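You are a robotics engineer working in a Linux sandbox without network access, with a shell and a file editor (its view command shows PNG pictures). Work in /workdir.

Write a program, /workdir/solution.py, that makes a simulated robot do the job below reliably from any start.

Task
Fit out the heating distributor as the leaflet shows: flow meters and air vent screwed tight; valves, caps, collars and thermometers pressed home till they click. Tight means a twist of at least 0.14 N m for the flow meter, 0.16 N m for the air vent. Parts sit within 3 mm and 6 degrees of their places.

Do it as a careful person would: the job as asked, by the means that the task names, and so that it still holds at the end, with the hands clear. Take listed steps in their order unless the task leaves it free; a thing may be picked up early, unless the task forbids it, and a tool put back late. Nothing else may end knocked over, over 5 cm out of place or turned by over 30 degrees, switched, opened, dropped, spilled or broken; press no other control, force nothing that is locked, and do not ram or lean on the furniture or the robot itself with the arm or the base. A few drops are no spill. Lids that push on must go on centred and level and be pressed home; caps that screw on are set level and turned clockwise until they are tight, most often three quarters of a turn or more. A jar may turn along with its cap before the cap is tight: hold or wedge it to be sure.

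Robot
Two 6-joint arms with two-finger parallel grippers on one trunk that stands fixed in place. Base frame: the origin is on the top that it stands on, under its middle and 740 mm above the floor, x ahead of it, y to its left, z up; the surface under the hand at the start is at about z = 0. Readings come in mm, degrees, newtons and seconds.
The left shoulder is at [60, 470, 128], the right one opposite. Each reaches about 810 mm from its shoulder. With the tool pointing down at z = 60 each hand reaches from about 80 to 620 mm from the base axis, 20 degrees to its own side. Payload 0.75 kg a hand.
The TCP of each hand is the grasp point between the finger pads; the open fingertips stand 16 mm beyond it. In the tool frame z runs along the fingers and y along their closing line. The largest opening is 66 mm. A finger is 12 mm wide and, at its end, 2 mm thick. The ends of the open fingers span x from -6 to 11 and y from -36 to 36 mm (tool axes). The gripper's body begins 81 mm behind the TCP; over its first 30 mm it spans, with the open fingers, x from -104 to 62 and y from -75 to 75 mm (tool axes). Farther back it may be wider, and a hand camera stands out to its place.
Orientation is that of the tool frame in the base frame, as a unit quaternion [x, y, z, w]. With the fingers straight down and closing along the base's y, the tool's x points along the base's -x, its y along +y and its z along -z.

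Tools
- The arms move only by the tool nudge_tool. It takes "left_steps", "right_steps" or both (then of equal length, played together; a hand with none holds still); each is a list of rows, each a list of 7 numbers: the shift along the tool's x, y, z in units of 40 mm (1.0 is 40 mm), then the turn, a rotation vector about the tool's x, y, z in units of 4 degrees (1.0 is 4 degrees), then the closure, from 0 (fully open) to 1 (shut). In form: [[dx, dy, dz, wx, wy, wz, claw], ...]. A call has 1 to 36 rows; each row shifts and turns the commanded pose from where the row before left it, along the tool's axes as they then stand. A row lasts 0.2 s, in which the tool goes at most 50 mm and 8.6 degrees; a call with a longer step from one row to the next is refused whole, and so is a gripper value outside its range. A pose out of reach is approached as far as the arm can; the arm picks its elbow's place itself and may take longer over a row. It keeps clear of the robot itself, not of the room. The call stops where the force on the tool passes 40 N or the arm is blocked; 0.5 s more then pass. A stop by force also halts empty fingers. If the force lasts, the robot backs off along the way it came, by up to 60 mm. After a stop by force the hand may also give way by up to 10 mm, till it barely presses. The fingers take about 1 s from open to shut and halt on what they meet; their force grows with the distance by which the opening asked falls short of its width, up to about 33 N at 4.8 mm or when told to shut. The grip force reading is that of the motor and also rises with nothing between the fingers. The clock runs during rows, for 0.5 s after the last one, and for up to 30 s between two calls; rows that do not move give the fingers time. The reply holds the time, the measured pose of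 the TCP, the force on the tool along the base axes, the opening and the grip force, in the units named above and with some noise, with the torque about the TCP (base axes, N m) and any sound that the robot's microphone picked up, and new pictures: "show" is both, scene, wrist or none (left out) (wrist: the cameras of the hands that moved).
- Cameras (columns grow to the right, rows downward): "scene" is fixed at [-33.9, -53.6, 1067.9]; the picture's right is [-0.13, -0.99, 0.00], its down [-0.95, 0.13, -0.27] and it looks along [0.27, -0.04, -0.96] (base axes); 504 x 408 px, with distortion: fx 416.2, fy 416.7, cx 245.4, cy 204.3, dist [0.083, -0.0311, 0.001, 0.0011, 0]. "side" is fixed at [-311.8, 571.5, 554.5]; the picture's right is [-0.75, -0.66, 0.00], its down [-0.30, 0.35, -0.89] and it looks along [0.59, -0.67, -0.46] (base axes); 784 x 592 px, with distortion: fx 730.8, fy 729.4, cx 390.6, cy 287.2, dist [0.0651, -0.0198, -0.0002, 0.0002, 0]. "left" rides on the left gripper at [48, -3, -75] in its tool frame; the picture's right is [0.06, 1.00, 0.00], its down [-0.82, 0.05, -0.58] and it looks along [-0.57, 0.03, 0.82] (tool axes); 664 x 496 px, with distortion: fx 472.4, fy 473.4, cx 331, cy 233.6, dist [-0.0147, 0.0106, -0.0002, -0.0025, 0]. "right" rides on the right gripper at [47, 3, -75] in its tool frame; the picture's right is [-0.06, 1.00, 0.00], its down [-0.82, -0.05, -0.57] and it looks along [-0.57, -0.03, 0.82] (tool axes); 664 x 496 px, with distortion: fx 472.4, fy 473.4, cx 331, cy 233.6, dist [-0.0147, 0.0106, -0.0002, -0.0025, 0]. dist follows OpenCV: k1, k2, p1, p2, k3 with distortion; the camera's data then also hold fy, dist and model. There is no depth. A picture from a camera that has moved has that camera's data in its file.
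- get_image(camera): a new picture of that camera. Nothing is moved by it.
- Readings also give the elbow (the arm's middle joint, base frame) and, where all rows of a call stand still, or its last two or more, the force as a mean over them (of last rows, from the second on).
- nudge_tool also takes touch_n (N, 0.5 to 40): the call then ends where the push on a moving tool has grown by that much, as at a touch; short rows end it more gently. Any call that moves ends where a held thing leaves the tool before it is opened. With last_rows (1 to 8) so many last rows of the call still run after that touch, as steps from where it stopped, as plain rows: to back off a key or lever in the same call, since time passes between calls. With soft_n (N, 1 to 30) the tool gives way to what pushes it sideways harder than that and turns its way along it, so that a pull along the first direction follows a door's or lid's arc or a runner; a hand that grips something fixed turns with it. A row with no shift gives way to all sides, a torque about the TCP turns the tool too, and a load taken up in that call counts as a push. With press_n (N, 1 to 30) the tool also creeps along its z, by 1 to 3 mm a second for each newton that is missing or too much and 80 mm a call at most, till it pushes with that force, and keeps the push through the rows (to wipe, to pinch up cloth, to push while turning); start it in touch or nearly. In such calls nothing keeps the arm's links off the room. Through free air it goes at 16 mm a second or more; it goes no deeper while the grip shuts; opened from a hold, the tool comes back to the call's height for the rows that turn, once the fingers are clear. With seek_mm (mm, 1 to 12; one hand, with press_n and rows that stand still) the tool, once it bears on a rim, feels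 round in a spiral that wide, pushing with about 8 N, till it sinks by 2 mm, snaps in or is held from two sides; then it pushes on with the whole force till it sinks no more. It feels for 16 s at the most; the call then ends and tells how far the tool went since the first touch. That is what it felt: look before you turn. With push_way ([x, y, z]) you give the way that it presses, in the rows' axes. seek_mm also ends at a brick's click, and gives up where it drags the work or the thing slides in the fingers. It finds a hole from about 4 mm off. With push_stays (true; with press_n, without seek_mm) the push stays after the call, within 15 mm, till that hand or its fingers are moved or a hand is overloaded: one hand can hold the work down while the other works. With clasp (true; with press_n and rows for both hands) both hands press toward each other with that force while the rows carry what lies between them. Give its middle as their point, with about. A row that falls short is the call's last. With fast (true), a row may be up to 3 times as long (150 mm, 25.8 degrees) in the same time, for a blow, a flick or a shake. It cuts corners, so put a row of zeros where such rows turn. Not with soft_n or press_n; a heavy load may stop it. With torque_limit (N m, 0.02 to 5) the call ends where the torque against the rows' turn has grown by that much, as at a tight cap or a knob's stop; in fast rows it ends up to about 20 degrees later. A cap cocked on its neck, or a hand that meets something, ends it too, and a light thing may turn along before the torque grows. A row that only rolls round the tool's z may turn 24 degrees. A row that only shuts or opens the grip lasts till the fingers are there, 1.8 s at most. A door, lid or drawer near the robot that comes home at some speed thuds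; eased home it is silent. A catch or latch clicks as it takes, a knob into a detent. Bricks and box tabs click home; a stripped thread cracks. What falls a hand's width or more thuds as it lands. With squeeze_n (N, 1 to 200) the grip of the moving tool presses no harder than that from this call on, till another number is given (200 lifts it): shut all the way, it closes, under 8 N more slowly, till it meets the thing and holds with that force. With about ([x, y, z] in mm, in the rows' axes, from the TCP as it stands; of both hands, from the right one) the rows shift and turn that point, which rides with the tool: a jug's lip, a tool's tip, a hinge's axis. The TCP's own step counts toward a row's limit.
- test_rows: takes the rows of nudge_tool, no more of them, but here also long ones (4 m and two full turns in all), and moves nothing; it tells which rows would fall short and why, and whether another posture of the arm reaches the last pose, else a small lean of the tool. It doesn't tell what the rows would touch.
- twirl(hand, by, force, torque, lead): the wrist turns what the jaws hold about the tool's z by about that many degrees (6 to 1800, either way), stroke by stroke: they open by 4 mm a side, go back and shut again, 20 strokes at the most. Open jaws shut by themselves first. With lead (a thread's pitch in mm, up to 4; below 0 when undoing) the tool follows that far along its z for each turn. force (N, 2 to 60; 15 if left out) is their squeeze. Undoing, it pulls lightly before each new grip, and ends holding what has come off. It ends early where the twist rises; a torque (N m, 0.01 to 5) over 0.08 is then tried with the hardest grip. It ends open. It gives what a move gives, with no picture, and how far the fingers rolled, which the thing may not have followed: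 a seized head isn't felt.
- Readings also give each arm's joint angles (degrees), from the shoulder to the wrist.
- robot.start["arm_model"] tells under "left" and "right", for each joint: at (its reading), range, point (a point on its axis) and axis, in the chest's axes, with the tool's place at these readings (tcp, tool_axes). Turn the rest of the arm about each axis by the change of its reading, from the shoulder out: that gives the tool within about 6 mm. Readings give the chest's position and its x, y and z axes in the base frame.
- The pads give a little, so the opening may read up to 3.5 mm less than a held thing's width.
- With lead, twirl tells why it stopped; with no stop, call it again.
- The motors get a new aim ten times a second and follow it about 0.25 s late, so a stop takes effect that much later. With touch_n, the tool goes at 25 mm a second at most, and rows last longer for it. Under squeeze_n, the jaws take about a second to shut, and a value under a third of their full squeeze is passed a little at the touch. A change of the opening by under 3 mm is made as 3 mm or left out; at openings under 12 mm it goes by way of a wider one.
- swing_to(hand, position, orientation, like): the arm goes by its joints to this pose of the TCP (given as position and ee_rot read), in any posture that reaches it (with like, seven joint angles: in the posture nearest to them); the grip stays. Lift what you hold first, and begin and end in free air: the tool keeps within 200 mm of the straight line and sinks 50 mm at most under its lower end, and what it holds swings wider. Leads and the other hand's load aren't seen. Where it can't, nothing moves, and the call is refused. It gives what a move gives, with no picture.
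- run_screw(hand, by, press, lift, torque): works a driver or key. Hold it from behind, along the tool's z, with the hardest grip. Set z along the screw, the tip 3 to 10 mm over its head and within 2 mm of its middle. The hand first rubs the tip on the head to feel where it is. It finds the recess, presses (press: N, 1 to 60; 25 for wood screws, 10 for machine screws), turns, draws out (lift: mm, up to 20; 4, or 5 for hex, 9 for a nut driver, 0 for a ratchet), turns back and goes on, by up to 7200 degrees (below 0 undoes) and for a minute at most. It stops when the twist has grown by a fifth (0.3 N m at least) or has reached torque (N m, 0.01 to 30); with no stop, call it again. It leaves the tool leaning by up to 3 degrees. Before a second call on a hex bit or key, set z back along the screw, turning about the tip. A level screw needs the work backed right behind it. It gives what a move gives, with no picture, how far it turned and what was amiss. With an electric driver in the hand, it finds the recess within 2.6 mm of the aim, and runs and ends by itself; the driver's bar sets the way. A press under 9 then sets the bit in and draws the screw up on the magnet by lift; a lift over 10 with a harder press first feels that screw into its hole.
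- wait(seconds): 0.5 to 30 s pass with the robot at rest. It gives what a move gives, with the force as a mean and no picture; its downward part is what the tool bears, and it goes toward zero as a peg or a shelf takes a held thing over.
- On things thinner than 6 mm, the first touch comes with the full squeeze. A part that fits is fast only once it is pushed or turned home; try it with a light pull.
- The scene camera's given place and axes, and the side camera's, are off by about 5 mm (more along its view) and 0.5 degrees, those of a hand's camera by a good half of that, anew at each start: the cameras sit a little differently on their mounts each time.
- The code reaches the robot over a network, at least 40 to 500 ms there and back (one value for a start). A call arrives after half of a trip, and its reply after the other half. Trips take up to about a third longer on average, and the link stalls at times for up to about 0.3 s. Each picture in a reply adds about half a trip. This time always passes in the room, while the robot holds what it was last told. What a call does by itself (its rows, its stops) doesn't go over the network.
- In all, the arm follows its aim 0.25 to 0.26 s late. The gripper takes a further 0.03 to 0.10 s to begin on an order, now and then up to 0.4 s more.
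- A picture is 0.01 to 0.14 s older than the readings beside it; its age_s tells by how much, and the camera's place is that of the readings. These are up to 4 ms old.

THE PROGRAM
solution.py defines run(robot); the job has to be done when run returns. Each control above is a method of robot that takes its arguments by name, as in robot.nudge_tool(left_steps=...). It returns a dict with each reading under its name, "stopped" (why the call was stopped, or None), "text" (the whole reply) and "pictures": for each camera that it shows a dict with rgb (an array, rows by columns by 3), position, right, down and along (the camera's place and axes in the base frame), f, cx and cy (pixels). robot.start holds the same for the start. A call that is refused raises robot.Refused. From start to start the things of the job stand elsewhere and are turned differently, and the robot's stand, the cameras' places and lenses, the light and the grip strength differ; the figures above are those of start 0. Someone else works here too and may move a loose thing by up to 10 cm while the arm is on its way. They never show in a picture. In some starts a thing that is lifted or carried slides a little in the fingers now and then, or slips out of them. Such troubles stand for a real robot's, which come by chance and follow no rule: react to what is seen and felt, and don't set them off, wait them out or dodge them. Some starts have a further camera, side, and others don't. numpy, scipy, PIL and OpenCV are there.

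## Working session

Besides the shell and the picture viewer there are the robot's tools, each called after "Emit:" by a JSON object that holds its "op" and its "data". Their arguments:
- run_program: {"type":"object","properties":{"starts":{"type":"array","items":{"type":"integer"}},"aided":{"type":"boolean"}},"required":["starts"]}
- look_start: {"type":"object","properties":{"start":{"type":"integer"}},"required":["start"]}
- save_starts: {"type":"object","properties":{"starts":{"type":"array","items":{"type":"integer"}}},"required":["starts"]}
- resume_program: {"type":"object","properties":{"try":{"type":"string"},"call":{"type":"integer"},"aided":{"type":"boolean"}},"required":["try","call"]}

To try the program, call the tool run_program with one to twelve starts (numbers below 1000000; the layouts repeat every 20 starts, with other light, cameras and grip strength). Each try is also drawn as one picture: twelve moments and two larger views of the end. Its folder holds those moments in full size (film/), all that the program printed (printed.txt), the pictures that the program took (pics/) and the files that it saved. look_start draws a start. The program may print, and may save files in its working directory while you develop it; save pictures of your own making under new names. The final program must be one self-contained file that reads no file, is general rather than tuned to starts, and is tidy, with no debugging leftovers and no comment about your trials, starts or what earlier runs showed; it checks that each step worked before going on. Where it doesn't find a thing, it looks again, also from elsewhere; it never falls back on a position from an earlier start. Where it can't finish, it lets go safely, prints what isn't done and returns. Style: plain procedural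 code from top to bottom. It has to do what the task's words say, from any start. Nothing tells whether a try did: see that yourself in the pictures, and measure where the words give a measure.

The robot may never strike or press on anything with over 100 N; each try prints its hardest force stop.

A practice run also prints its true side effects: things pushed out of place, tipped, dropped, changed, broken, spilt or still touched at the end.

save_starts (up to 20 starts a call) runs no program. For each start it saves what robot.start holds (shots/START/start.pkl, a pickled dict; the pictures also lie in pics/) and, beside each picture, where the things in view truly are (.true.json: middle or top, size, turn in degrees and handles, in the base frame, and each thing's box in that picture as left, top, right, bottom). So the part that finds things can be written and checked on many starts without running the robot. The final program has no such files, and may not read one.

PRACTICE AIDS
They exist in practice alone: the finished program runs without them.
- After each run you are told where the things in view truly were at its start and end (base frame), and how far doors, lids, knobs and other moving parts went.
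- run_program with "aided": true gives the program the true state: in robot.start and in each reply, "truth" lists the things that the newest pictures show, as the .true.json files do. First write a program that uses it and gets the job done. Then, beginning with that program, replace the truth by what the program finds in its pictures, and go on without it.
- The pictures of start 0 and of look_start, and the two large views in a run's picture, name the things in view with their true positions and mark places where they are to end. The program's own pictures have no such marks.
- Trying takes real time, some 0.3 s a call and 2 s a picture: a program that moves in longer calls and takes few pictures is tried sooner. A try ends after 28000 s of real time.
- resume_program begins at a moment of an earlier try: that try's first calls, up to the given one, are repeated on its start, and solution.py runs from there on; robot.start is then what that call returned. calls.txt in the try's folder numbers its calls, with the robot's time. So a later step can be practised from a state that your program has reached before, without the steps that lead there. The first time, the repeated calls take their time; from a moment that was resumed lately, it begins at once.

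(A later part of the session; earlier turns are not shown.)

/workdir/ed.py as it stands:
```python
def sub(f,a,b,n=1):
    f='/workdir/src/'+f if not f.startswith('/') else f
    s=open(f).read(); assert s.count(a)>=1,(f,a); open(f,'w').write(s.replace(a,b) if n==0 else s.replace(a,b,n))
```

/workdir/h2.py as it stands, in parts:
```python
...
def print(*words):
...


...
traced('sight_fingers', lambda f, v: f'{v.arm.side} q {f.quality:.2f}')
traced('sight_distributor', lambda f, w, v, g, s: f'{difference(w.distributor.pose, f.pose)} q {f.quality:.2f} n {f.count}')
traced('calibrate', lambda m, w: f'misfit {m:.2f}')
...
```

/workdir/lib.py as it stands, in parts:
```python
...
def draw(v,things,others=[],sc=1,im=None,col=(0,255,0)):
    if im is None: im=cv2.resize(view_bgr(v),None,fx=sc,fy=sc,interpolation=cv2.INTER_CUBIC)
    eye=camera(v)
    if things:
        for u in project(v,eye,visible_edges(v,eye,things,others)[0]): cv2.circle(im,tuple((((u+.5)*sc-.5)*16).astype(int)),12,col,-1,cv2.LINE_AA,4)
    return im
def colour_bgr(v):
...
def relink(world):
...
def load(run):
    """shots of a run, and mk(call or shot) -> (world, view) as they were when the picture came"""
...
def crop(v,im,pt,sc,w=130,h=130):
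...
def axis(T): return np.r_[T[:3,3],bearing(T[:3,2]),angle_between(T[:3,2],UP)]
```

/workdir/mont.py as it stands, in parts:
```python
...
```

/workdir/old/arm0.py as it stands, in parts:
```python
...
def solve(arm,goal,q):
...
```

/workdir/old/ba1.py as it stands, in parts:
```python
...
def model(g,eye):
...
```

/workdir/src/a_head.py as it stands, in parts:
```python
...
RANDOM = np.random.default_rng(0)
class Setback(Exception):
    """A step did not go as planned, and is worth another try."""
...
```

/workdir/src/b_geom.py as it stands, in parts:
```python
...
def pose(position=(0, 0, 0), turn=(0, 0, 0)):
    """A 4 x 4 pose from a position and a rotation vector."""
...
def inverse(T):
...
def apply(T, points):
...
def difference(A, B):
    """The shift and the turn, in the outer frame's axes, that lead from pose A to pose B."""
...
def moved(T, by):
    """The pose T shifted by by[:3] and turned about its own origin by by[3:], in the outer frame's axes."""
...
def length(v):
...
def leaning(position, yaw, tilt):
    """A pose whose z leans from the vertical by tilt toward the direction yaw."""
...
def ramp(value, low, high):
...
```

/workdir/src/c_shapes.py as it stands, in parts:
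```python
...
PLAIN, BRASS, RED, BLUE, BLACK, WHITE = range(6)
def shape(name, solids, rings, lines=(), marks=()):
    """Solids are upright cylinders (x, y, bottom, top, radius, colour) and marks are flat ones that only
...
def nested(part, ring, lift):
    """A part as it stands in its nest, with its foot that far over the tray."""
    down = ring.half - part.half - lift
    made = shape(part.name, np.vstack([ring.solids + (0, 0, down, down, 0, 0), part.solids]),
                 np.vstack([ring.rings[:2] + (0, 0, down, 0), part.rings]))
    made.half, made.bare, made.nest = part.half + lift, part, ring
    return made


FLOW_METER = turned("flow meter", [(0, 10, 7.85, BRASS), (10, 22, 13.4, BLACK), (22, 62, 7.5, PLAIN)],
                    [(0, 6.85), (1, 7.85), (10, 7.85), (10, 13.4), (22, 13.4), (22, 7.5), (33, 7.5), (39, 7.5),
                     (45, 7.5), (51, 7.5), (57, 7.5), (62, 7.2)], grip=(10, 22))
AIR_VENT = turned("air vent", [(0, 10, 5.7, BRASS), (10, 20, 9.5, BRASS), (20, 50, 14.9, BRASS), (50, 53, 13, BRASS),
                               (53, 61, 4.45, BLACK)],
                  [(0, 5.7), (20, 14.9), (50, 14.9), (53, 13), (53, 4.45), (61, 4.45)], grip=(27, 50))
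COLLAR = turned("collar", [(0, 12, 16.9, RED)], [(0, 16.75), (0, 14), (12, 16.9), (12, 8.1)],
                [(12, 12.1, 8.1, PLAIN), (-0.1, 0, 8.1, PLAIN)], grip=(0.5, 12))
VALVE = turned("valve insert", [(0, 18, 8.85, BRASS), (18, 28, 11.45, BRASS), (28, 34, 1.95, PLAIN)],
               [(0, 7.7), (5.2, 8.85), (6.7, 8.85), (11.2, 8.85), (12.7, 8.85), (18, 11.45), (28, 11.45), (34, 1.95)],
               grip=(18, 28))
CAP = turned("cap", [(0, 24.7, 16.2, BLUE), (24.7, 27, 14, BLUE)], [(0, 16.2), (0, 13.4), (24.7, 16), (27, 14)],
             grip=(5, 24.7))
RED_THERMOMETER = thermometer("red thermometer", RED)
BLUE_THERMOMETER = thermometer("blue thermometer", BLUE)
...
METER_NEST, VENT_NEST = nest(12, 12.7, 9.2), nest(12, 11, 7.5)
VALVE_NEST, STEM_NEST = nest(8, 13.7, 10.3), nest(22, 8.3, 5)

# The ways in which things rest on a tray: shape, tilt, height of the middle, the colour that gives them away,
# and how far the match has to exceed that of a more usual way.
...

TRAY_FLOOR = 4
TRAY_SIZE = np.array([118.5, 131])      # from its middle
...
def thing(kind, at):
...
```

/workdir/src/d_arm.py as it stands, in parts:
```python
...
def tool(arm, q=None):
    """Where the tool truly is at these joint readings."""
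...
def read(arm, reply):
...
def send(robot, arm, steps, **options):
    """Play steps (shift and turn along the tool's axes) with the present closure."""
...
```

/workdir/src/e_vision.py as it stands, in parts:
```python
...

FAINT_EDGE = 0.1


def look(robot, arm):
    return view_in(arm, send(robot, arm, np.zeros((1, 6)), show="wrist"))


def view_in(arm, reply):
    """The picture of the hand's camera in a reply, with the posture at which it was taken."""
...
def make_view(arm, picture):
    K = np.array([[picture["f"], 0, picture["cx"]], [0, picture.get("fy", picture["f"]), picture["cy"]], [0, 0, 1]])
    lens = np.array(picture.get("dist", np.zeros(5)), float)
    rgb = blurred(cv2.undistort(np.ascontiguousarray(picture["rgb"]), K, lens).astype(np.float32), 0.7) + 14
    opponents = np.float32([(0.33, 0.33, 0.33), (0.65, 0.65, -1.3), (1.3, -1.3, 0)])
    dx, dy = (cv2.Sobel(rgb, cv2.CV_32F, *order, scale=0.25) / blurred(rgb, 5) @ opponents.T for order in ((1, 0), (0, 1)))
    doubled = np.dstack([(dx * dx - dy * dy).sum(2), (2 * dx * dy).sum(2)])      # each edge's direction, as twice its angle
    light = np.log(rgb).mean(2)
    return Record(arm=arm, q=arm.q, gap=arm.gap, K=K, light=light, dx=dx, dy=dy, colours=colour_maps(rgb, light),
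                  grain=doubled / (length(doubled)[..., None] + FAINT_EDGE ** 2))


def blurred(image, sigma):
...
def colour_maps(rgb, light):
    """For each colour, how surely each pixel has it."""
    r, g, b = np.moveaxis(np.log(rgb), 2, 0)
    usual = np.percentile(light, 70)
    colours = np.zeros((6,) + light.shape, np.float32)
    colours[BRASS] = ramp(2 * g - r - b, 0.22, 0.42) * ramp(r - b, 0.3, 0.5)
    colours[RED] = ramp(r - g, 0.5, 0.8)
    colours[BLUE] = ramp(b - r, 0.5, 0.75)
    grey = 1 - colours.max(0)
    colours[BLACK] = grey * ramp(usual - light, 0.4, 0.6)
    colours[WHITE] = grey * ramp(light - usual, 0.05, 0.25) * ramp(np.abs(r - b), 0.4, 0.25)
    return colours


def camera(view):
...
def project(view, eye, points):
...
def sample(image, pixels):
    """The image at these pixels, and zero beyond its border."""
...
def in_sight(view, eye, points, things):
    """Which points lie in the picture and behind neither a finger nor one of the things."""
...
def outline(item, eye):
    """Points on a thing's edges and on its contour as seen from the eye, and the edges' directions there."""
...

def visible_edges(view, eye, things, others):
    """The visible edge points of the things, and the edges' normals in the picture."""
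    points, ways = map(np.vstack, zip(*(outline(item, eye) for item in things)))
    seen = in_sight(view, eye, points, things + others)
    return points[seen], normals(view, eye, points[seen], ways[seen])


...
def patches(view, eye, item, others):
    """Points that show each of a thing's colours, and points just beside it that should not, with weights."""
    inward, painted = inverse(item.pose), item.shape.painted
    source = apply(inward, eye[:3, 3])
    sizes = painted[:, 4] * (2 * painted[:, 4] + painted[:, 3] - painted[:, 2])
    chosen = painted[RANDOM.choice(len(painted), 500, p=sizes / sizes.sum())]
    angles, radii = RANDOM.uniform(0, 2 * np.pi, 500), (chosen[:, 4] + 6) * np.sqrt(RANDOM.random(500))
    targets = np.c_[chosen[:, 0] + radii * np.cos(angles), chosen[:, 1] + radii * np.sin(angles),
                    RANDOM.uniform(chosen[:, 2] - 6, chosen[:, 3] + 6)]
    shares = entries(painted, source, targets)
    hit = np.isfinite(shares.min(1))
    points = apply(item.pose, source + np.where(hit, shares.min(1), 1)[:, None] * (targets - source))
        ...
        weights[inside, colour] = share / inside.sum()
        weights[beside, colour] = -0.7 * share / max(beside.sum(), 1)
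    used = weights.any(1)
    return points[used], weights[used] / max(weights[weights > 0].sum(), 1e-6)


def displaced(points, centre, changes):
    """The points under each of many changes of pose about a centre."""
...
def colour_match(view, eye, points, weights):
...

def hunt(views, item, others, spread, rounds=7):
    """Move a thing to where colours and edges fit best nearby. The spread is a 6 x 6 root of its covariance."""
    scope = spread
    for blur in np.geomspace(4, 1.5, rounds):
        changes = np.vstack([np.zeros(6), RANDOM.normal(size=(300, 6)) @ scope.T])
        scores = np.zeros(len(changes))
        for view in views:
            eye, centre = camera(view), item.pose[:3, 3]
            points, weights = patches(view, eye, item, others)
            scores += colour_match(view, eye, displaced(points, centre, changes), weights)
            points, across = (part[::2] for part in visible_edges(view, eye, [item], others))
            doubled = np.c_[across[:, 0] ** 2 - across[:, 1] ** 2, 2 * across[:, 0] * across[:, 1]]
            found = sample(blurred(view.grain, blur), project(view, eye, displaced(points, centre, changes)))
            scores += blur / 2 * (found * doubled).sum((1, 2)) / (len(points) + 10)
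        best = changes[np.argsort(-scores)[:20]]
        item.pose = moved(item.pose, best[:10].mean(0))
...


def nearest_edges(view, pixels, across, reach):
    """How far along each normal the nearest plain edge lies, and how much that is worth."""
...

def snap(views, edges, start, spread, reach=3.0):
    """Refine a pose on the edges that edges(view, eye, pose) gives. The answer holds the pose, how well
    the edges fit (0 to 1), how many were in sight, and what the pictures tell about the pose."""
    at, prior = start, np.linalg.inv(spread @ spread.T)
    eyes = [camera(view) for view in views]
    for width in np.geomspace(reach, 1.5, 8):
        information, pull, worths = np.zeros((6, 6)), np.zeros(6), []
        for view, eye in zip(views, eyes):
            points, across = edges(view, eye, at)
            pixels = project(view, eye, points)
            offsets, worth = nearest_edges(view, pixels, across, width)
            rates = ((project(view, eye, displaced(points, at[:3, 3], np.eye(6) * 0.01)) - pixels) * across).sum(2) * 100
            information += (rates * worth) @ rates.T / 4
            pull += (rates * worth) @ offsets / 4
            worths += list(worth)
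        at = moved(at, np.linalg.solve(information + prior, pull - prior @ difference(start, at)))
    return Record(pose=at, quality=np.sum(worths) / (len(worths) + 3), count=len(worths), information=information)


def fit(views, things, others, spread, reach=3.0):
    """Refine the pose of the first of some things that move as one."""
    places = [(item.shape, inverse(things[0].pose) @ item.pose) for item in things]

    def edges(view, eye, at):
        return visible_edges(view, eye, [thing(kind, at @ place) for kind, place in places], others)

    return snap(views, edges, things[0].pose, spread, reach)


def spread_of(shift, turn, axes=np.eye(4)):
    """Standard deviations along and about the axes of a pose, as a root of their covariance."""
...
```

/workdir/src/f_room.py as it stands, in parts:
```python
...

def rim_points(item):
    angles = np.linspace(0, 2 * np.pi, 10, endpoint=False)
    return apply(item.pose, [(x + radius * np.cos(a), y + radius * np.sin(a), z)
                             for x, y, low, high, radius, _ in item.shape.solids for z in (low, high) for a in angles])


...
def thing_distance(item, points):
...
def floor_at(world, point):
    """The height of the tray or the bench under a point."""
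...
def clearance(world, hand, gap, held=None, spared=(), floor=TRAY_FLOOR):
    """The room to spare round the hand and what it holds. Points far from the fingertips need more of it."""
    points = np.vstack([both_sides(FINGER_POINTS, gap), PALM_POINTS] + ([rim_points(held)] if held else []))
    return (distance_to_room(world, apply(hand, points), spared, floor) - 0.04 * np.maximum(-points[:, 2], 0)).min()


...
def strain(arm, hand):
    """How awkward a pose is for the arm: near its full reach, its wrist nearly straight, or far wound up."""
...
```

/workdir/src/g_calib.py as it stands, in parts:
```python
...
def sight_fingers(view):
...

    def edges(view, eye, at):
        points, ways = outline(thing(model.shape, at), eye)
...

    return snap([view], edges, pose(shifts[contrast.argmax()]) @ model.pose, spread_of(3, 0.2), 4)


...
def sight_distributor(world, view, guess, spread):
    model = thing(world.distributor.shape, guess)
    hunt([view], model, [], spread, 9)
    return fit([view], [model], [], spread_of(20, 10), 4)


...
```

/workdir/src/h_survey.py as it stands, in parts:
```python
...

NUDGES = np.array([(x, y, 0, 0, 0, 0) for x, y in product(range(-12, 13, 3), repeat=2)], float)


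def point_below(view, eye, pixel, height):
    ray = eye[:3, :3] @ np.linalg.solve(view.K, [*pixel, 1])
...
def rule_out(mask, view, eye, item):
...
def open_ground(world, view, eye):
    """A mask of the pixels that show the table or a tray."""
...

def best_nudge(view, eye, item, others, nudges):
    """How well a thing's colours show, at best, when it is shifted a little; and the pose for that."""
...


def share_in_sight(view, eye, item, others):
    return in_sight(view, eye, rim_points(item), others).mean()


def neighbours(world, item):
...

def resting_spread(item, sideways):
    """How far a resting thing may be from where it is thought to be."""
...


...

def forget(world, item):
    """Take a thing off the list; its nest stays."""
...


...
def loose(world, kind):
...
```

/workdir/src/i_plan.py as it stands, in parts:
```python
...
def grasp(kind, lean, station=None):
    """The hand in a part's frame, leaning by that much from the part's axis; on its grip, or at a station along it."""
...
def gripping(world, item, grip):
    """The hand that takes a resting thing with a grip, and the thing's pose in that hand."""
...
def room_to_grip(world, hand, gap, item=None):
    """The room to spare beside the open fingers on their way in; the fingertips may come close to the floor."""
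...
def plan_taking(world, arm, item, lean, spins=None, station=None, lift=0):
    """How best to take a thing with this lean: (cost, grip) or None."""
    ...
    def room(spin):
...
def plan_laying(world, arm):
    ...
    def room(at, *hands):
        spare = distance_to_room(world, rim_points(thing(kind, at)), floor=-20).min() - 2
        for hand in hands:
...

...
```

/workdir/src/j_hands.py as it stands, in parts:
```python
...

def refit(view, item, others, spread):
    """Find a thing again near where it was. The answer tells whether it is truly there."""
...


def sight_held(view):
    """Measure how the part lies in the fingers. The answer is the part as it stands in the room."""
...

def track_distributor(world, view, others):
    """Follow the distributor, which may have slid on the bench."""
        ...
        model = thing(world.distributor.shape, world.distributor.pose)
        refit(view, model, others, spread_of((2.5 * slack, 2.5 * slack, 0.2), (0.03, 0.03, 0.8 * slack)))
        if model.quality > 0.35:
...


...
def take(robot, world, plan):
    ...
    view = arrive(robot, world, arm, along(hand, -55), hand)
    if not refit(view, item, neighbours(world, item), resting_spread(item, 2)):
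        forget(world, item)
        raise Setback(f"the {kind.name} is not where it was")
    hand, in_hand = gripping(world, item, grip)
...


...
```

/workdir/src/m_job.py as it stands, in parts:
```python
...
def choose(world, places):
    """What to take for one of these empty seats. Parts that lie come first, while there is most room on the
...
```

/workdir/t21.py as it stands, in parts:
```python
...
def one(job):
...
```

View /workdir/v/a.png

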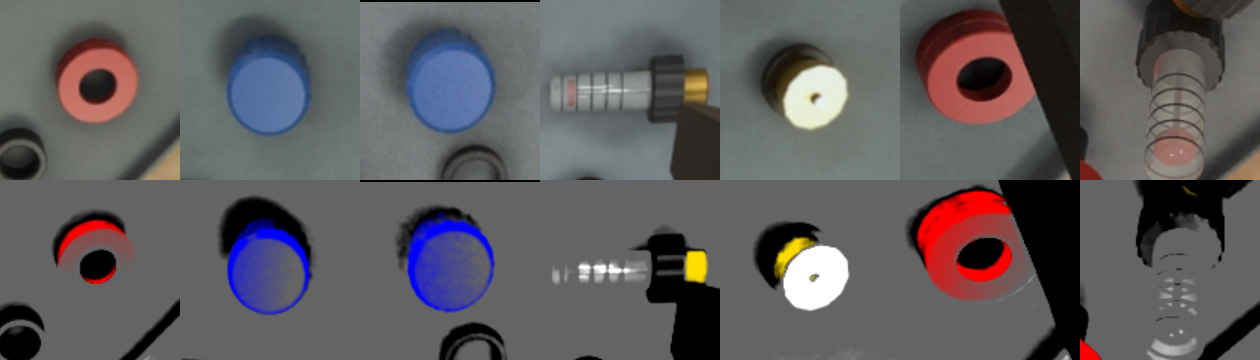

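```bash
cd /workdir; python3 - <<'EOF'
from ed import sub
sub('e_vision.py','''    colours[RED] = ramp(r - g, 0.5, 0.8)
    colours[BLUE] = ramp(b - r, 0.5, 0.75)
''','''    colours[RED] = ramp(r - g - np.abs(g - b), 0.2, 0.4)
    colours[BLUE] = ramp(2 * b - r - g, 0.52, 0.78)
''')
sub('e_vision.py','''        weights[beside, colour] = -0.7 * share / max(beside.sum(), 1)
    used = weights.any(1)
    return points[used], weights[used] / max(weights[weights > 0].sum(), 1e-6)
''','''        weights[beside, colour] = -0.7 * share / max(beside.sum(), 1)
    weights /= max(weights[weights > 0].sum(), 1e-6)
    weights[:, WHITE] += GLARE * np.maximum(weights[:, BRASS], 0) * (item.shape.name == "valve insert")
    used = weights.any(1)
    return points[used], weights[used]
''')
sub('e_vision.py','''FAINT_EDGE = 0.1
''','''FAINT_EDGE = 0.1
GLARE = 0.8         # how much white counts as brass on a polished part
''')
sub('e_vision.py','''def snap(views, edges, start, spread, reach=3.0):
    """Refine a pose on the edges that edges(view, eye, pose) gives. The answer holds the pose, how well
    the edges fit (0 to 1), how many were in sight, and what the pictures tell about the pose."""
    at, prior = start, np.linalg.inv(spread @ spread.T)
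    eyes = [camera(view) for view in views]
    for width in np.geomspace(reach, 1.5, 8):
        information, pull, worths = np.zeros((6, 6)), np.zeros(6), []
        for view, eye in zip(views, eyes):
            points, across = edges(view, eye, at)
            pixels = project(view, eye, points)
            offsets, worth = nearest_edges(view, pixels, across, width)
            rates = ((project(view, eye, displaced(points, at[:3, 3], np.eye(6) * 0.01)) - pixels) * across).sum(2) * 100
            information += (rates * worth) @ rates.T / 4
            pull += (rates * worth) @ offsets / 4
            worths += list(worth)
        at = moved(at, np.linalg.solve(information + prior, pull - prior @ difference(start, at)))
    return Record(pose=at, quality=np.sum(worths) / (len(worths) + 3), count=len(worths), information=information)


def fit(views, things, others, spread, reach=3.0):
    """Refine the pose of the first of some things that move as one."""
    places = [(item.shape, inverse(things[0].pose) @ item.pose) for item in things]

    def edges(view, eye, at):
        return visible_edges(view, eye, [thing(kind, at @ place) for kind, place in places], others)

    return snap(views, edges, things[0].pose, spread, reach)
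''','''def snap(view, edges, at, expected, spread, reach=3.0):
    """Refine a pose on the edges that edges(eye, pose) gives. The answer holds the pose, how well
    the edges fit (0 to 1), and what the picture tells about the pose."""
    eye, prior = camera(view), np.linalg.inv(spread @ spread.T)
    for width in np.geomspace(reach, 1.5, 8):
        points, across = edges(eye, at)
        pixels = project(view, eye, points)
        offsets, worth = nearest_edges(view, pixels, across, width)
        rates = ((project(view, eye, displaced(points, at[:3, 3], np.eye(6) * 0.01)) - pixels) * across).sum(2) * 100
        information, pull = (rates * worth) @ rates.T / 4, (rates * worth) @ offsets / 4
        at = moved(at, np.linalg.solve(information + prior, pull - prior @ difference(expected, at)))
    return Record(pose=at, quality=worth.sum() / (len(worth) + 3), information=information)


def fit(view, item, others, expected, spread, reach=3.0):
    return snap(view, lambda eye, at: visible_edges(view, eye, thing(item.shape, at), others), item.pose, expected, spread, reach)


def best_nudge(view, eye, item, others, nudges):
    """How well a thing's colours show, at best, when it is shifted a little; and the pose for that."""
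    points, weights = patches(view, eye, item, others)
    scores = colour_match(view, eye, displaced(points, item.pose[:3, 3], nudges), weights)
    return scores.max(), moved(item.pose, nudges[scores.argmax()])


def refit(view, item, others, spread, tries=6):
    """Find a thing again near where it was, from several guesses. The answer tells whether it is truly there."""
    results = []
    for count in range(tries):
        guess = thing(item.shape, moved(item.pose, spread @ RANDOM.normal(size=6) * (count > 0)))
        hunt(view, guess, others, spread * (0.5 if count else 1), 5)
        found = fit(view, guess, others, item.pose, spread)
        colour = best_nudge(view, camera(view), thing(item.shape, found.pose), others, NUDGES / 12)[0]
        surprise = length(np.linalg.solve(spread, difference(item.pose, found.pose)))
        results.append((found.quality + 0.2 * colour - 0.002 * surprise ** 2, found.pose, found.quality, colour))
    _, item.pose, item.quality, item.colour = max(results, key=lambda result: result[0])
    return item.quality > 0.27 and item.colour > 0.3
''')
sub('e_vision.py','''def visible_edges(view, eye, things, others):
    """The visible edge points of the things, and the edges' normals in the picture."""
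    points, ways = map(np.vstack, zip(*(outline(item, eye) for item in things)))
    seen = in_sight(view, eye, points, things + others)
''','''def visible_edges(view, eye, item, others):
    """The visible edge points of a thing, and the edges' normals in the picture."""
    points, ways = outline(item, eye)
    seen = in_sight(view, eye, points, [item] + others)
''')
sub('e_vision.py','''def hunt(views, item, others, spread, rounds=7):
    """Move a thing to where colours and edges fit best nearby. The spread is a 6 x 6 root of its covariance."""
    scope = spread
    for blur in np.geomspace(4, 1.5, rounds):
        changes = np.vstack([np.zeros(6), RANDOM.normal(size=(300, 6)) @ scope.T])
        scores = np.zeros(len(changes))
        for view in views:
            eye, centre = camera(view), item.pose[:3, 3]
            points, weights = patches(view, eye, item, others)
            scores += colour_match(view, eye, displaced(points, centre, changes), weights)
            points, across = (part[::2] for part in visible_edges(view, eye, [item], others))
            doubled = np.c_[across[:, 0] ** 2 - across[:, 1] ** 2, 2 * across[:, 0] * across[:, 1]]
            found = sample(blurred(view.grain, blur), project(view, eye, displaced(points, centre, changes)))
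            scores += blur / 2 * (found * doubled).sum((1, 2)) / (len(points) + 10)
''','''def hunt(view, item, others, spread, rounds):
    """Move a thing to where colours and edges fit best nearby. The spread is a 6 x 6 root of its covariance."""
    eye, scope = camera(view), spread
    for level in np.linspace(0, len(BLURS) - 1, rounds).round().astype(int):
        changes, centre = np.vstack([np.zeros(6), RANDOM.normal(size=(300, 6)) @ scope.T]), item.pose[:3, 3]
        points, weights = patches(view, eye, item, others)
        scores = colour_match(view, eye, displaced(points, centre, changes), weights)
        points, across = (part[::2] for part in visible_edges(view, eye, item, others))
        doubled = np.c_[across[:, 0] ** 2 - across[:, 1] ** 2, 2 * across[:, 0] * across[:, 1]]
        found = sample(view.grains[level], project(view, eye, displaced(points, centre, changes)))
        scores += BLURS[level] / 2 * (found * doubled).sum((1, 2)) / (len(points) + 10)
''')
sub('e_vision.py','''GLARE = 0.8 ''','''BLURS = np.geomspace(4, 1.5, 5)
NUDGES = np.array([(x, y, 0, 0, 0, 0) for x, y in product(range(-12, 13, 3), repeat=2)], float)
GLARE = 0.8 ''')
sub('e_vision.py','''    light = np.log(rgb).mean(2)
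''','''    grain, light = doubled / (length(doubled)[..., None] + FAINT_EDGE ** 2), np.log(rgb).mean(2)
''')
sub('e_vision.py','''grain=doubled / (length(doubled)[..., None] + FAINT_EDGE ** 2))''','''grains=[blurred(grain, blur) for blur in BLURS])''')
sub('e_vision.py','''def look(robot, arm):
    return view_in(arm, send(robot, arm, np.zeros((1, 6)), show="wrist"))
''','''def look(robot, arm):
    return view_in(arm, send(robot, arm, np.zeros((1, 6)), show="wrist"))
''')
sub('g_calib.py','''    def edges(view, eye, at):''','''    def edges(eye, at):''')
sub('g_calib.py','''    return snap([view], edges, pose(shifts[contrast.argmax()]) @ model.pose, spread_of(3, 0.2), 4)''','''    best = pose(shifts[contrast.argmax()]) @ model.pose
    return snap(view, edges, best, best, spread_of(3, 0.2), 4)''')
sub('g_calib.py','''    hunt([view], model, [], spread, 9)
    return fit([view], [model], [], spread_of(20, 10), 4)''','''    hunt(view, model, [], spread, 9)
    return fit(view, model, [], model.pose, spread_of(20, 10), 4)''')
s=open('src/j_hands.py').read()
a=s.index('def refit(');b=s.index('def track_distributor')
s=s[:a]+'''def sight_held(view, others=()):
    """Measure how the part lies in the fingers. The answer is the part as it stands in the room."""
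    arm = view.arm
    hand = tool(arm, view.q)
    item = thing(arm.held.shape, hand @ arm.held.pose)
    if not refit(view, item, list(others), spread_of((4, 0.4, 4), (1, 8, 1), hand), 14):
        raise Setback("the part does not lie in the fingers as it should")
    arm.held.pose = inverse(hand) @ item.pose
    return item


'''+s[b:]
s=s.replace("(0.03, 0.03, 0.8 * slack)))","(0.03, 0.03, 0.8 * slack)), 3)")
open('src/j_hands.py','w').write(s)
s=open('src/h_survey.py').read()
a=s.index('def best_nudge(');b=s.index('def share_in_sight')
s=s[:a]+s[b:]
s=s.replace('''NUDGES = np.array([(x, y, 0, 0, 0, 0) for x, y in product(range(-12, 13, 3), repeat=2)], float)


''','')
a=s.index('def resting_spread');b=s.index('def forget')
s=s[:a]+'''def resting_spread(item):
    """How far a resting thing may be from where it is thought to be."""
    return spread_of((2.5, 2.5, 1.5), 0.7 if abs(item.pose[2, 2]) > 0.99 else (4, 4, 8))


def guesses_at(world, view, eye, pixel, colour):
    """Things that may be what a spot of colour shows, each with how unusual it would be."""
    guesses, floor = [], floor_at(world, point_below(view, eye, pixel, 15))
    for kind, tilt, height, colours, rarity in (rest for rest in RESTS if colour in rest[3]):
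        tinted = kind.solids[kind.solids[:, 5] == colour]
        anchor = (0, 0, np.average(tinted[:, 2:4].mean(1), weights=(tinted[:, 3] - tinted[:, 2]) * tinted[:, 4]))
        tries = []
        for yaw in range(0, 360, 20) if tilt % 180 else (0,):
            at = leaning((0, 0, floor + height), yaw, tilt)
            at[:2, 3] = (point_below(view, eye, pixel, apply(at, anchor)[2]) - apply(at, anchor))[:2]
            tries.append(best_nudge(view, eye, thing(kind, at), [], NUDGES))
        tries.sort(key=lambda each: -each[0])
        other_way = [each for each in tries if each[1][:3, 2] @ tries[0][1][:3, 2] < 0.5]
        guesses += [(score - rarity, rarity, thing(kind, at)) for score, at in tries[:1] + other_way[:1]]
    guesses.sort(key=lambda guess: -guess[0])
    return [(rarity, item) for score, rarity, item in guesses[:5] if score > max(0.3, guesses[0][0] - 0.3)]


def overlap(item, other):
    return length(item.pose[:3, 3] - other.pose[:3, 3]) < 45 and min(
        thing_distance(a, apply(b.pose, [(0, 0, z) for z in b.shape.solids[:, 2:4].mean(1)])).min()
        for a, b in ((item, other), (other, item))) < -1


def merit(world, view, item, rarity):
    """How well a thing, once fitted, explains its part of a picture; zero if it does not."""
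    others = [other for other in neighbours(world, item) if not overlap(item, other)]
    refit(view, item, others, resting_spread(item), 3)
    on_bench = item.pose[0, 3] < (480 if abs(item.pose[1, 3] - world.middle) < 230 else 452)
    seen = item.quality > 0.28 and item.colour > 0.42 and share_in_sight(view, camera(view), item, others) > 0.6
    return (item.quality + 0.6 * item.colour - rarity) * (seen and on_bench)


def survey(world, view):
    """Bring the list of loose things up to date with what a picture shows. A thing that was known stays
    unless its colours are gone, or another explains them clearly better."""
    eye = camera(view)
    mask = open_ground(world, view, eye)
    for item in list(world.things):
        others, item.merit = neighbours(world, item), np.inf
        if share_in_sight(view, eye, item, others) < 0.7:
            rule_out(mask, view, eye, item)
        elif best_nudge(view, eye, item, others, NUDGES / 3)[0] < 0.25:
            forget(world, item)
        else:
            trial = thing(item.shape, item.pose)
            item.merit = merit(world, view, trial, 0.12 if item.shape.name == "nest" else -0.05)
            item.pose = trial.pose if item.merit else item.pose
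    scale = view.K[0, 0] / max(eye[2, 3] - 20, 100)
    for colour in (RED, BLUE, BRASS, BLACK):
        spots = blurred(view.colours[colour] * mask, 3 * scale) * mask
        while spots.max() > 0.45:
            pixel = cv2.minMaxLoc(spots)[3]
            cv2.circle(spots, pixel, int(14 * scale), 0, -1)
            guesses = [(merit(world, view, item, rarity), item) for rarity, item in guesses_at(world, view, eye, pixel, colour)]
            best, item = max(guesses, key=lambda guess: guess[0], default=(0, None))
            if best:
                item.merit = best
                rivals = [other for other in world.things if overlap(item, other)]
                winner = max(rivals + [item], key=lambda each: getattr(each, "merit", 0))
                world.things = [other for other in world.things if not any(other is rival for rival in rivals)] + [winner]
                rule_out(mask, view, eye, winner)
                spots *= mask


'''+s[b:]
open('src/h_survey.py','w').write(s)
s=open('src/c_shapes.py').read()
a=s.index('# The ways in which');b=s.index('TRAY_FLOOR =')
s=s[:a]+'''# The ways in which things rest on a tray: shape, tilt, height of the middle, the colours that give them away,
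# and how far the match has to exceed that of a more usual way.
RESTS = [(nested(FLOW_METER, METER_NEST, 2), 0, 33, [BLACK], 0),
         (FLOW_METER, 99, 12, [BRASS, BLACK], 0), (FLOW_METER, 87, 15, [BRASS], 0),
         (nested(AIR_VENT, VENT_NEST, 2), 0, 33, [BRASS], 0), (AIR_VENT, 90, 15, [BRASS], 0.05),
         (nested(VALVE, VALVE_NEST, 0), 0, 17.5, [BRASS, BLACK], 0), (VALVE, 81, 12, [BRASS], 0),
         (VALVE, 0, 17, [BRASS], 0.05), (VALVE, 150, 16, [BRASS], 0.1),
         (METER_NEST, 0, 6, [BLACK], 0.12), (VALVE_NEST, 0, 4, [BLACK], 0.12),
         (COLLAR, 0, 6, [RED], 0), (COLLAR, 90, 17, [RED], 0.1), (COLLAR, 180, 6, [RED], 0.08),
         (CAP, 0, 13.5, [BLUE], 0), (CAP, 90, 16, [BLUE], 0.05), (CAP, 180, 13.5, [BLUE], 0.08)]
for dial, tint in ((RED_THERMOMETER, RED), (BLUE_THERMOMETER, BLUE)):
    RESTS += [(nested(dial, STEM_NEST, 2), 0, 19, [tint], 0), (dial, 56, 12, [tint], 0.05), (dial, 90, 18, [tint], 0.05),
              (dial, 180, 16.5, [tint], 0.12)]

'''+s[b:]
open('src/c_shapes.py','w').write(s)
sub('j_hands.py','''    if not refit(view, item, neighbours(world, item), resting_spread(item, 2)):
        forget(world, item)
''','''    if not refit(view, item, neighbours(world, item), resting_spread(item), 10):
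''')
s=open('lib.py').read()
s=s.replace("for u in project(v,eye,visible_edges(v,eye,things,others)[0])","for u in project(v,eye,np.vstack([visible_edges(v,eye,t,others+[o for o in things if o is not t])[0] for t in things]))")
open('lib.py','w').write(s)
s=open('h2.py').read().replace(" n {f.count}","");open('h2.py','w').write(s)
EOF
export OMP_NUM_THREADS=1; time python3 t21.py 017 018
```

```text
17/0 23 false red thermometer [ 442 -431  11  7  47] q0.39 c0.46
17/0 216 false red thermometer [ 252 -364  20 -51 179] q0.38 c0.92
17/1 22 false nest [ 331 -261  9 -169  0] q0.49 c0.74; false nest [ 330 -182  8 -139  0] q0.38 c0.76
17/1 23 false nest [ 333 -260  10 129  0] q0.59 c0.59
17/1 26 false cap [274 330 17 129 179] q0.61 c0.97
18/2 23 false red thermometer [ 443 -389  9  0  48] q0.38 c0.43
18/2 111 miss collar [ 282 -234  10] t0
18/3 23 false red thermometer [ 441 -421  11  0  47] q0.35 c0.44
18/3 25 false nest [322 238  7 -70  0] q0.58 c0.95
18/3 38 false nest [ 325 -392  10 -129  0] q0.29 c0.90
18/3 157 false red thermometer [ 412 -231  15 171  53] q0.31 c0.70
18/4 39 miss flow meter [ 286 -249  23] t72
18/4 88 miss flow meter [ 330 -237  37] t0; false nest [ 327 -236  10  56  0] q0.35 c0.70
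18/4 99 miss flow meter [ 359 -257  18] t104
18/5 22 false collar [ 267 -211  21 118  90] q0.31 c0.72
18/7 26 false cap [262 291 19 37 90] q0.29 c0.93
18/7 59 false collar [ 358 -337  19 103  93] q0.28 c0.79
53 views good 247 miss 4 false 15 cpu 8.20650038945283
real	3m44.858s
user	7m18.679s
sys	0m0.798s
```

```bash
cd /workdir; cat > t22.py <<'EOF'
from lib import *
ims=[]
A=sys.argv[1:]
for run,c,p in zip(A[::3],A[1::3],A[2::3]):
    shots,mk=load(run);w,v=mk(int(c));p=np.array(eval(p),float);w.things=[];eye=camera(v);u=project(v,eye,p)
    best=None;print(run,c)
    for col in (RED,BLUE,BRASS,BLACK):
        sp=blurred(v.colours[col],4);m=np.zeros(sp.shape,np.uint8);cv2.circle(m,tuple(u.astype(int)),30,1,-1);sp=sp*m*open_ground(w,v,eye)
        if sp.max()>.45:
            for r,it in guesses_at(w,v,eye,cv2.minMaxLoc(sp)[3],col):
                m=merit(w,v,it,r);print(f'   {col} {it.shape.name}{"n"*bool(it.shape.nest)} {axis(it.pose).astype(int)} q{it.quality:.2f} c{it.colour:.2f} s{share_in_sight(v,eye,it,[]):.2f} -> {m:.2f}')
                if best is None or it.shape.half>best.shape.half: best=it
    ims.append(np.vstack([crop(v,draw(v,[best] if best else [],sc=1.5),p,1.5,70,80),crop(v,cv2.resize(colour_bgr(v),None,fx=1.5,fy=1.5),p,1.5,70,80)]))
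cv2.imwrite('v/a.png',np.hstack(ims))
EOF
python3 t22.py 018_start3 38 330,-393,20 018_start4 88 330,-237,20 018_start2 111 282,-234,10 018_start5 22 272,-203,10 018_start7 26 258,288,18 018_start7 59 375,-342,10
```

```text
018_start3 38
   4 flow meter [ 304 -383   16  162   97] q0.07 c0.54 s0.72 -> 0.00
   4 flow meter [ 317 -407   16  -98  100] q0.14 c0.44 s0.60 -> 0.00
   4 flow metern [ 325 -392   36  160    0] q0.43 c0.94 s0.54 -> 0.00
   4 nest [ 327 -392    8 -135    0] q0.21 c0.89 s0.70 -> 0.00
   4 nest [ 326 -393    9 -129    0] q0.29 c0.94 s0.65 -> 0.73
018_start4 88
   4 flow metern [ 323 -240   35 -154    0] q0.26 c0.76 s1.00 -> 0.00
   4 nest [ 327 -237   10   60    0] q0.35 c0.68 s1.00 -> 0.64
   4 flow meter [ 307 -259   15 -127  100] q0.11 c0.46 s1.00 -> 0.00
   4 nest [ 328 -236    8 -137    0] q0.27 c0.68 s1.00 -> 0.00
   4 flow meter [ 300 -242   15  167  101] q0.10 c0.38 s1.00 -> 0.00
018_start2 111
   2 collar [ 277 -234    9   84    0] q0.71 c0.99 s0.60 -> 0.00
   2 collar [ 277 -234    9 -161  179] q0.41 c0.99 s0.60 -> 0.00
   2 red thermometer [ 276 -234   19  172  179] q0.34 c0.89 s0.72 -> 0.76
   2 collar [ 288 -242   20  175   89] q0.17 c0.67 s0.85 -> 0.00
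   2 collar [ 288 -243   20   -4   90] q0.19 c0.66 s0.85 -> 0.00
   4 flow metern [ 272 -231   36   18    0] q0.15 c0.58 s0.42 -> 0.00
   4 flow meter [ 287 -252   15  -27  101] q0.10 c0.66 s0.43 -> 0.00
018_start5 22
   2 collar [ 267 -202    9   52    0] q0.80 c0.96 s0.60 -> 0.00
   2 collar [ 267 -202   10   94  179] q0.54 c0.98 s0.60 -> 0.00
   2 red thermometer [ 268 -223   22  109   86] q0.14 c0.71 s0.83 -> 0.00
   2 red thermometer [ 266 -201   20 -137  179] q0.54 c0.88 s0.50 -> 0.00
   2 collar [ 270 -215   20  -46   95] q0.23 c0.66 s1.00 -> 0.00
   4 flow meter [ 264 -198   16  -71   96] q0.15 c0.00 s0.17 -> 0.00
018_start7 26
   3 cap [263 286  18  82   0] q0.60 c0.97 s0.38 -> 0.00
   3 blue thermometer [ 265  301   22 -108   91] q0.20 c0.87 s0.60 -> 0.00
   3 cap [262 291  20  36  90] q0.28 c0.90 s0.85 -> 0.78
   3 cap [ 263  291   20 -145   90] q0.31 c0.83 s0.47 -> 0.00
   3 blue thermometer [264 284  20 -87 179] q0.28 c0.93 s0.40 -> 0.00
018_start7 59
   2 collar [ 374 -345   10  117    0] q0.64 c0.99 s0.45 -> 0.00
   2 collar [ 375 -344    9 -106  179] q0.46 c0.99 s0.45 -> 0.00
   2 red thermometer [ 348 -337   21  -48   83] q0.21 c0.92 s0.50 -> 0.00
   2 red thermometer [ 359 -353   22   52   90] q0.34 c0.92 s0.30 -> 0.00
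   2 collar [ 365 -346   20 -167   90] q0.46 c0.98 s0.40 -> 0.00
   4 flow meter [ 372 -339   16  109  101] q0.07 c0.00 s0.17 -> 0.00
```

View /workdir/v/a.png

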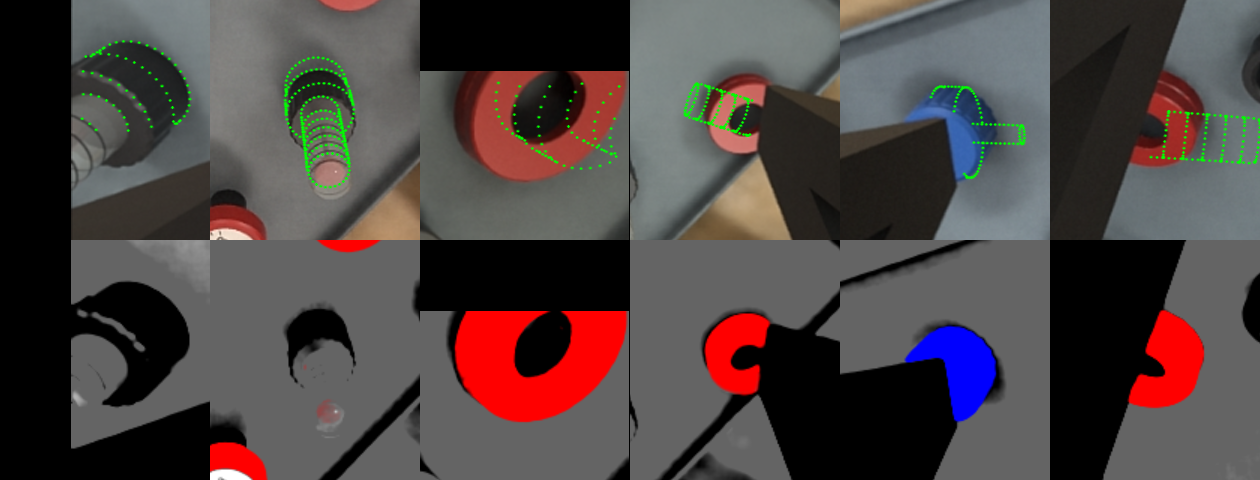

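```bash
cd /workdir; python3 - <<'EOF'
from ed import sub
sub('h_survey.py','''    """How well a thing, once fitted, explains its part of a picture; zero if it does not."""
    others = [other for other in neighbours(world, item) if not overlap(item, other)]
    refit(view, item, others, resting_spread(item), 3)
    on_bench = item.pose[0, 3] < (480 if abs(item.pose[1, 3] - world.middle) < 230 else 452)
    seen = item.quality > 0.28 and item.colour > 0.42 and share_in_sight(view, camera(view), item, others) > 0.6
    return (item.quality + 0.6 * item.colour - rarity) * (seen and on_bench)
''','''    """How well a thing, once fitted, explains its part of a picture; zero if it does not."""
    others = [other for other in neighbours(world, item) if not overlap(item, other)]
    refit(view, item, others, resting_spread(item), 3)
    item.share = share_in_sight(view, camera(view), item, others)
    worth = item.quality + 0.6 * item.colour - rarity - 0.2 * (1 - item.share)
    on_bench = item.pose[0, 3] < (480 if abs(item.pose[1, 3] - world.middle) < 230 else 452)
    return worth * (worth > 0.62 and item.quality > 0.27 and item.share > 0.25 and on_bench)
''')
sub('h_survey.py','''            if best:
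                item.merit = best
''','''            if best and item.share < 0.55:
                rule_out(mask, view, eye, item)
            elif best:
                item.merit = best
''')
sub('h_survey.py','''                rule_out(mask, view, eye, winner)
                spots *= mask
''','''                rule_out(mask, view, eye, winner)
            spots *= mask
''')
sub('c_shapes.py','''(45, 7.5), (51, 7.5), (57, 7.5), (62, 7.2)], grip=(10, 22))''','''(45, 7.5), (51, 7.5), (57, 7.5), (62, 7.2)], [(22, 22.1, 13.4, PLAIN)], grip=(10, 22))''')
sub('c_shapes.py','''np.vstack([ring.rings[:2] + (0, 0, down, 0), part.rings]))''','''np.vstack([ring.rings[:2] + (0, 0, down, 0), part.rings]), marks=part.painted[len(part.solids):])''')
sub('c_shapes.py','''(dial, 180, 16.5, [tint], 0.12)''','''(dial, 180, 16.5, [tint], 0.2)''')
sub('c_shapes.py','''(CAP, 180, 13.5, [BLUE], 0.08)''','''(CAP, 180, 13.5, [BLUE], 0.15)''')
sub('c_shapes.py','''(METER_NEST, 0, 6, [BLACK], 0.12), (VALVE_NEST, 0, 4, [BLACK], 0.12)''','''(METER_NEST, 0, 6, [BLACK], 0.1), (VALVE_NEST, 0, 4, [BLACK], 0.1)''')
sub('h_survey.py','0.12 if item.shape.name == "nest" else -0.05','0.05 if item.shape.name == "nest" else -0.05')
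EOF
export OMP_NUM_THREADS=1; time python3 t21.py 017 018
```

```text
17/0 23 false red thermometer [ 450 -429  17  9  88] q0.28 c0.65
17/1 22 false nest [ 331 -261  9 -169  0] q0.49 c0.76; false nest [ 330 -182  8 -142  0] q0.38 c0.73
17/1 23 false nest [ 335 -258  7 -173  0] q0.59 c0.65
18/3 22 false flow meter [ 199 -260  11 179  92] q0.29 c0.69
18/3 25 false nest [322 238  7 -70  0] q0.58 c0.94
18/4 39 miss flow meter [ 286 -249  23] t72
18/4 99 miss flow meter [ 359 -257  18] t104
53 views good 255 miss 2 false 6 cpu 7.024221502188679
real	3m14.315s
user	6m15.804s
sys	0m0.537s
```

```bash
cd /workdir; python3 - <<'EOF'
from ed import sub
sub('h_survey.py','else 452)','else 442)')
sub('c_shapes.py','''(FLOW_METER, 87, 15, [BRASS], 0),
''','''(FLOW_METER, 87, 15, [BRASS], 0),
         (FLOW_METER, 74, 19, [BRASS], 0.05), (FLOW_METER, 110, 17, [BRASS], 0.05),
''')
sub('f_room.py','''def rim_points(item):
    angles = np.linspace(0, 2 * np.pi, 10, endpoint=False)
    return apply(item.pose, [(x + radius * np.cos(a), y + radius * np.sin(a), z)
                             for x, y, low, high, radius, _ in item.shape.solids for z in (low, high) for a in angles])
''','''def rim_points(item, levels=2):
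    """Points round each solid of a thing, at so many heights."""
    angles = np.linspace(0, 2 * np.pi, 10, endpoint=False)
    return apply(item.pose, [(x + radius * np.cos(a), y + radius * np.sin(a), z) for x, y, low, high, radius, _
                             in item.shape.solids for z in np.linspace(low, high, levels) for a in angles])
''')
sub('f_room.py','[rim_points(held)]','[rim_points(held, 4)]')
sub('i_plan.py','rim_points(thing(kind, at)), floor','rim_points(thing(kind, at), 5), floor')
EOF
python3 - <<'EOF'
from lib import *
M=pickle.load(open('runs/018_start4/marks.pkl','rb'));w=relink(pickle.loads(M[147]))
for t in w.things:
    if t.pose[1,3]<0: print(t.shape.name,bool(t.shape.nest),axis(t.pose))
M=pickle.load(open('runs/018_start6/marks.pkl','rb'));print(M.keys());w=relink(pickle.loads(M[26]))
t0=time.time();p=choose(w,w.steps[0]);print(p.cost,p.grip,p.place,time.time()-t0)
it=p.item
for lean in range(-135,136,15): 
    r=plan_taking(w,w.arms[1],it,lean);print(lean,r and (round(r[0],1),r[1].spin,r[1].gap),end='; ')
EOF
python3 t17.py 018_start4 148 018_start6 23
```

```text
collar False [273.75 -262.44   7.51 -125.87   1.37]
red thermometer True [396.31 -236.82  24.14  32.43   1.77]
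nest False [327.40 -236.06  10.42 123.98   0.75]
nest False [327.43 -314.30   9.43 -136.62   1.22]
collar False [256.88 -392.23   9.33 -165.44   1.18]
collar False [241.98 -327.62   8.71 -102.88   0.76]
air vent True [399.43 -391.90  34.56 155.30   0.52]
nest False [327.08 -392.23  10.00   0.00   0.00]
dict_keys([26, 55])
5.500930844563873 namespace(lean=-135, spin=180, station=None, lift=0, width=np.float64(26.8), gap=np.float64(33.8)) None 0.8937597274780273
-135 (np.float64(3.8), 180, np.float64(33.8)); -120 (np.float64(7.4), 168, np.float64(30.8)); -105 (np.float64(6.8), 168, np.float64(30.8)); -90 (np.float64(6.8), 168, np.float64(33.8)); -75 None; -60 None; -45 None; -30 None; -15 None; 0 None; 15 None; 30 None; 45 None; 60 None; 75 None; 90 None; 105 (np.float64(6.6), -12, np.float64(30.8)); 120 (np.float64(7.0), -12, np.float64(33.8)); 135 (np.float64(4.4), 0, np.float64(33.8)); 
```

View /workdir/v/a.png

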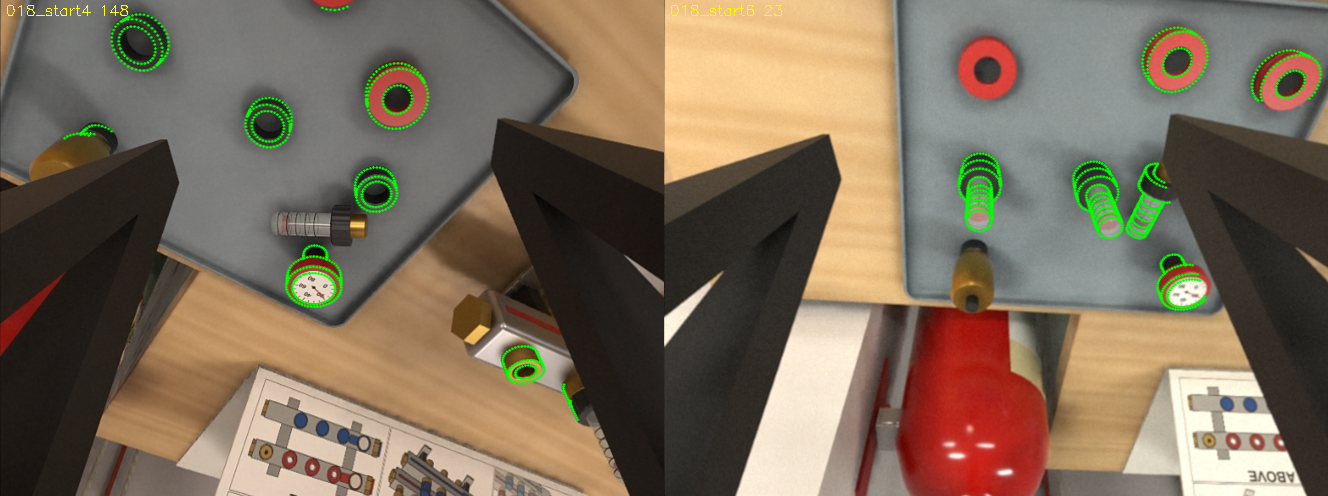

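```bash
cd /workdir; python3 - <<'EOF'
from lib import *
shots,mk=load('018_start4');w,v=mk(148);survey(w,v)
for t in w.things:
    if t.pose[1,3]<0: print(t.shape.name,bool(t.shape.nest),axis(t.pose))
it=loose(w,FLOW_METER)[0];arm=w.arms[1]
for st in (None,37,46,55):
  for lean in (90,-90,105,-105,75,-75):
    out=[]
    for spin in (0,180,12,-12,168,192):
        width=26.8 if st is None else 15
        g=Record(lean=lean,spin=spin,station=st,lift=0,width=width,gap=width+4);hand,ih=gripping(w,it,g)
        if hand[2,2]<-.55: out.append((spin,round(float(strain(arm,hand)),1),round(float(room_to_grip(w,hand,g.gap,it)),1),round(float(length((inverse(ih)-grasp(FLOW_METER,lean,st))[:3,3])),1)))
    print(st,lean,out)
EOF
```

```text
collar False [256.88 -392.23   9.33 -165.44   1.18]
collar False [241.98 -327.62   8.71 -102.88   0.76]
air vent True [399.43 -391.90  34.56 155.30   0.52]
collar False [272.04 -263.94  10.28  93.10   0.02]
red thermometer True [395.46 -237.38  24.14  32.85   1.10]
flow meter False [365.22 -255.48  20.05 -57.71  90.23]
nest False [326.35 -392.90   9.89 164.24   0.14]
nest False [326.53 -314.73   9.41 -140.58   1.28]
nest False [326.29 -236.59   9.98 130.38   0.79]
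None 90 [(0, 0.1, -2.6, 0.0), (12, 0.1, -3.4, 0.0), (-12, 0.1, -3.8, 0.0)]
None -90 [(180, 0.1, -2.6, 0.0), (168, 0.1, -3.8, 0.0), (192, 0.1, -3.3, 0.0)]
None 105 [(0, 0.2, -4.7, 0.0), (12, 0.3, -2.0, 0.0), (-12, 0.2, -5.0, 0.0)]
None -105 [(180, 0.0, -3.8, 0.0), (168, 0.0, -4.1, 0.0), (192, 0.0, -1.3, 0.0)]
None 75 [(0, 0.1, -4.8, 0.0), (12, 0.1, -3.6, 0.0), (-12, 0.1, -18.4, 0.0)]
None -75 [(180, 0.2, -4.5, 0.0), (168, 0.1, -14.6, 0.0), (192, 0.2, -4.0, 0.0)]
37 90 [(0, 0.1, -2.8, 0.0), (12, 0.1, 0.5, 0.0), (-12, 0.1, -10.0, 0.0)]
37 -90 [(180, 0.1, -2.8, 0.0), (168, 0.1, -2.9, 0.0), (192, 0.1, 0.2, 0.0)]
37 105 [(0, 0.2, -4.0, 0.0), (12, 0.3, 0.0, 0.0), (-12, 0.1, -4.2, 0.0)]
37 -105 [(180, 0.0, -4.6, 0.0), (168, 0.0, -5.3, 0.0), (192, 0.0, -0.6, 0.0)]
37 75 [(0, 0.0, -2.7, 0.0), (12, 0.0, 0.7, 0.0), (-12, 0.1, -29.6, 0.0)]
37 -75 [(180, 0.2, -2.3, 0.0), (168, 0.1, -25.9, 0.0), (192, 0.2, 0.7, 0.0)]
46 90 [(0, 0.1, -2.8, 0.0), (12, 0.1, 0.8, 0.0), (-12, 0.1, -14.8, 0.0)]
46 -90 [(180, 0.1, -2.8, 0.0), (168, 0.1, -2.8, 0.0), (192, 0.1, 0.3, 0.0)]
46 105 [(0, 0.2, -4.4, 0.0), (12, 0.3, -1.9, 0.0), (-12, 0.1, -4.3, 0.0)]
46 -105 [(180, 0.0, -5.0, 0.0), (168, 0.1, -5.4, 0.0), (192, 0.0, -1.8, 0.0)]
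46 75 [(0, 0.0, -7.3, 0.0), (12, 0.0, 2.3, 0.0), (-12, 0.1, -34.4, 0.0)]
46 -75 [(180, 0.2, -1.8, 0.0), (168, 0.1, -30.7, 0.0), (192, 0.3, 1.5, 0.0)]
55 90 [(0, 0.1, -0.9, 0.0), (12, 0.1, 2.9, 0.0), (-12, 0.1, -19.6, 0.0)]
55 -90 [(180, 0.1, -2.8, 0.0), (168, 0.1, -5.4, 0.0), (192, 0.1, 1.6, 0.0)]
55 105 [(0, 0.2, -3.4, 0.0), (12, 0.2, -0.4, 0.0), (-12, 0.1, -4.3, 0.0)]
55 -105 [(180, 0.0, -3.4, 0.0), (168, 0.1, -5.4, 0.0), (192, 0.0, -2.0, 0.0)]
55 75 [(0, 0.0, -12.1, 0.0), (12, 0.0, 7.0, 0.0), (-12, 0.0, -39.2, 0.0)]
55 -75 [(180, 0.2, -1.9, 0.0), (168, 0.1, -35.5, 0.0), (192, 0.3, 5.3, 0.0)]
```

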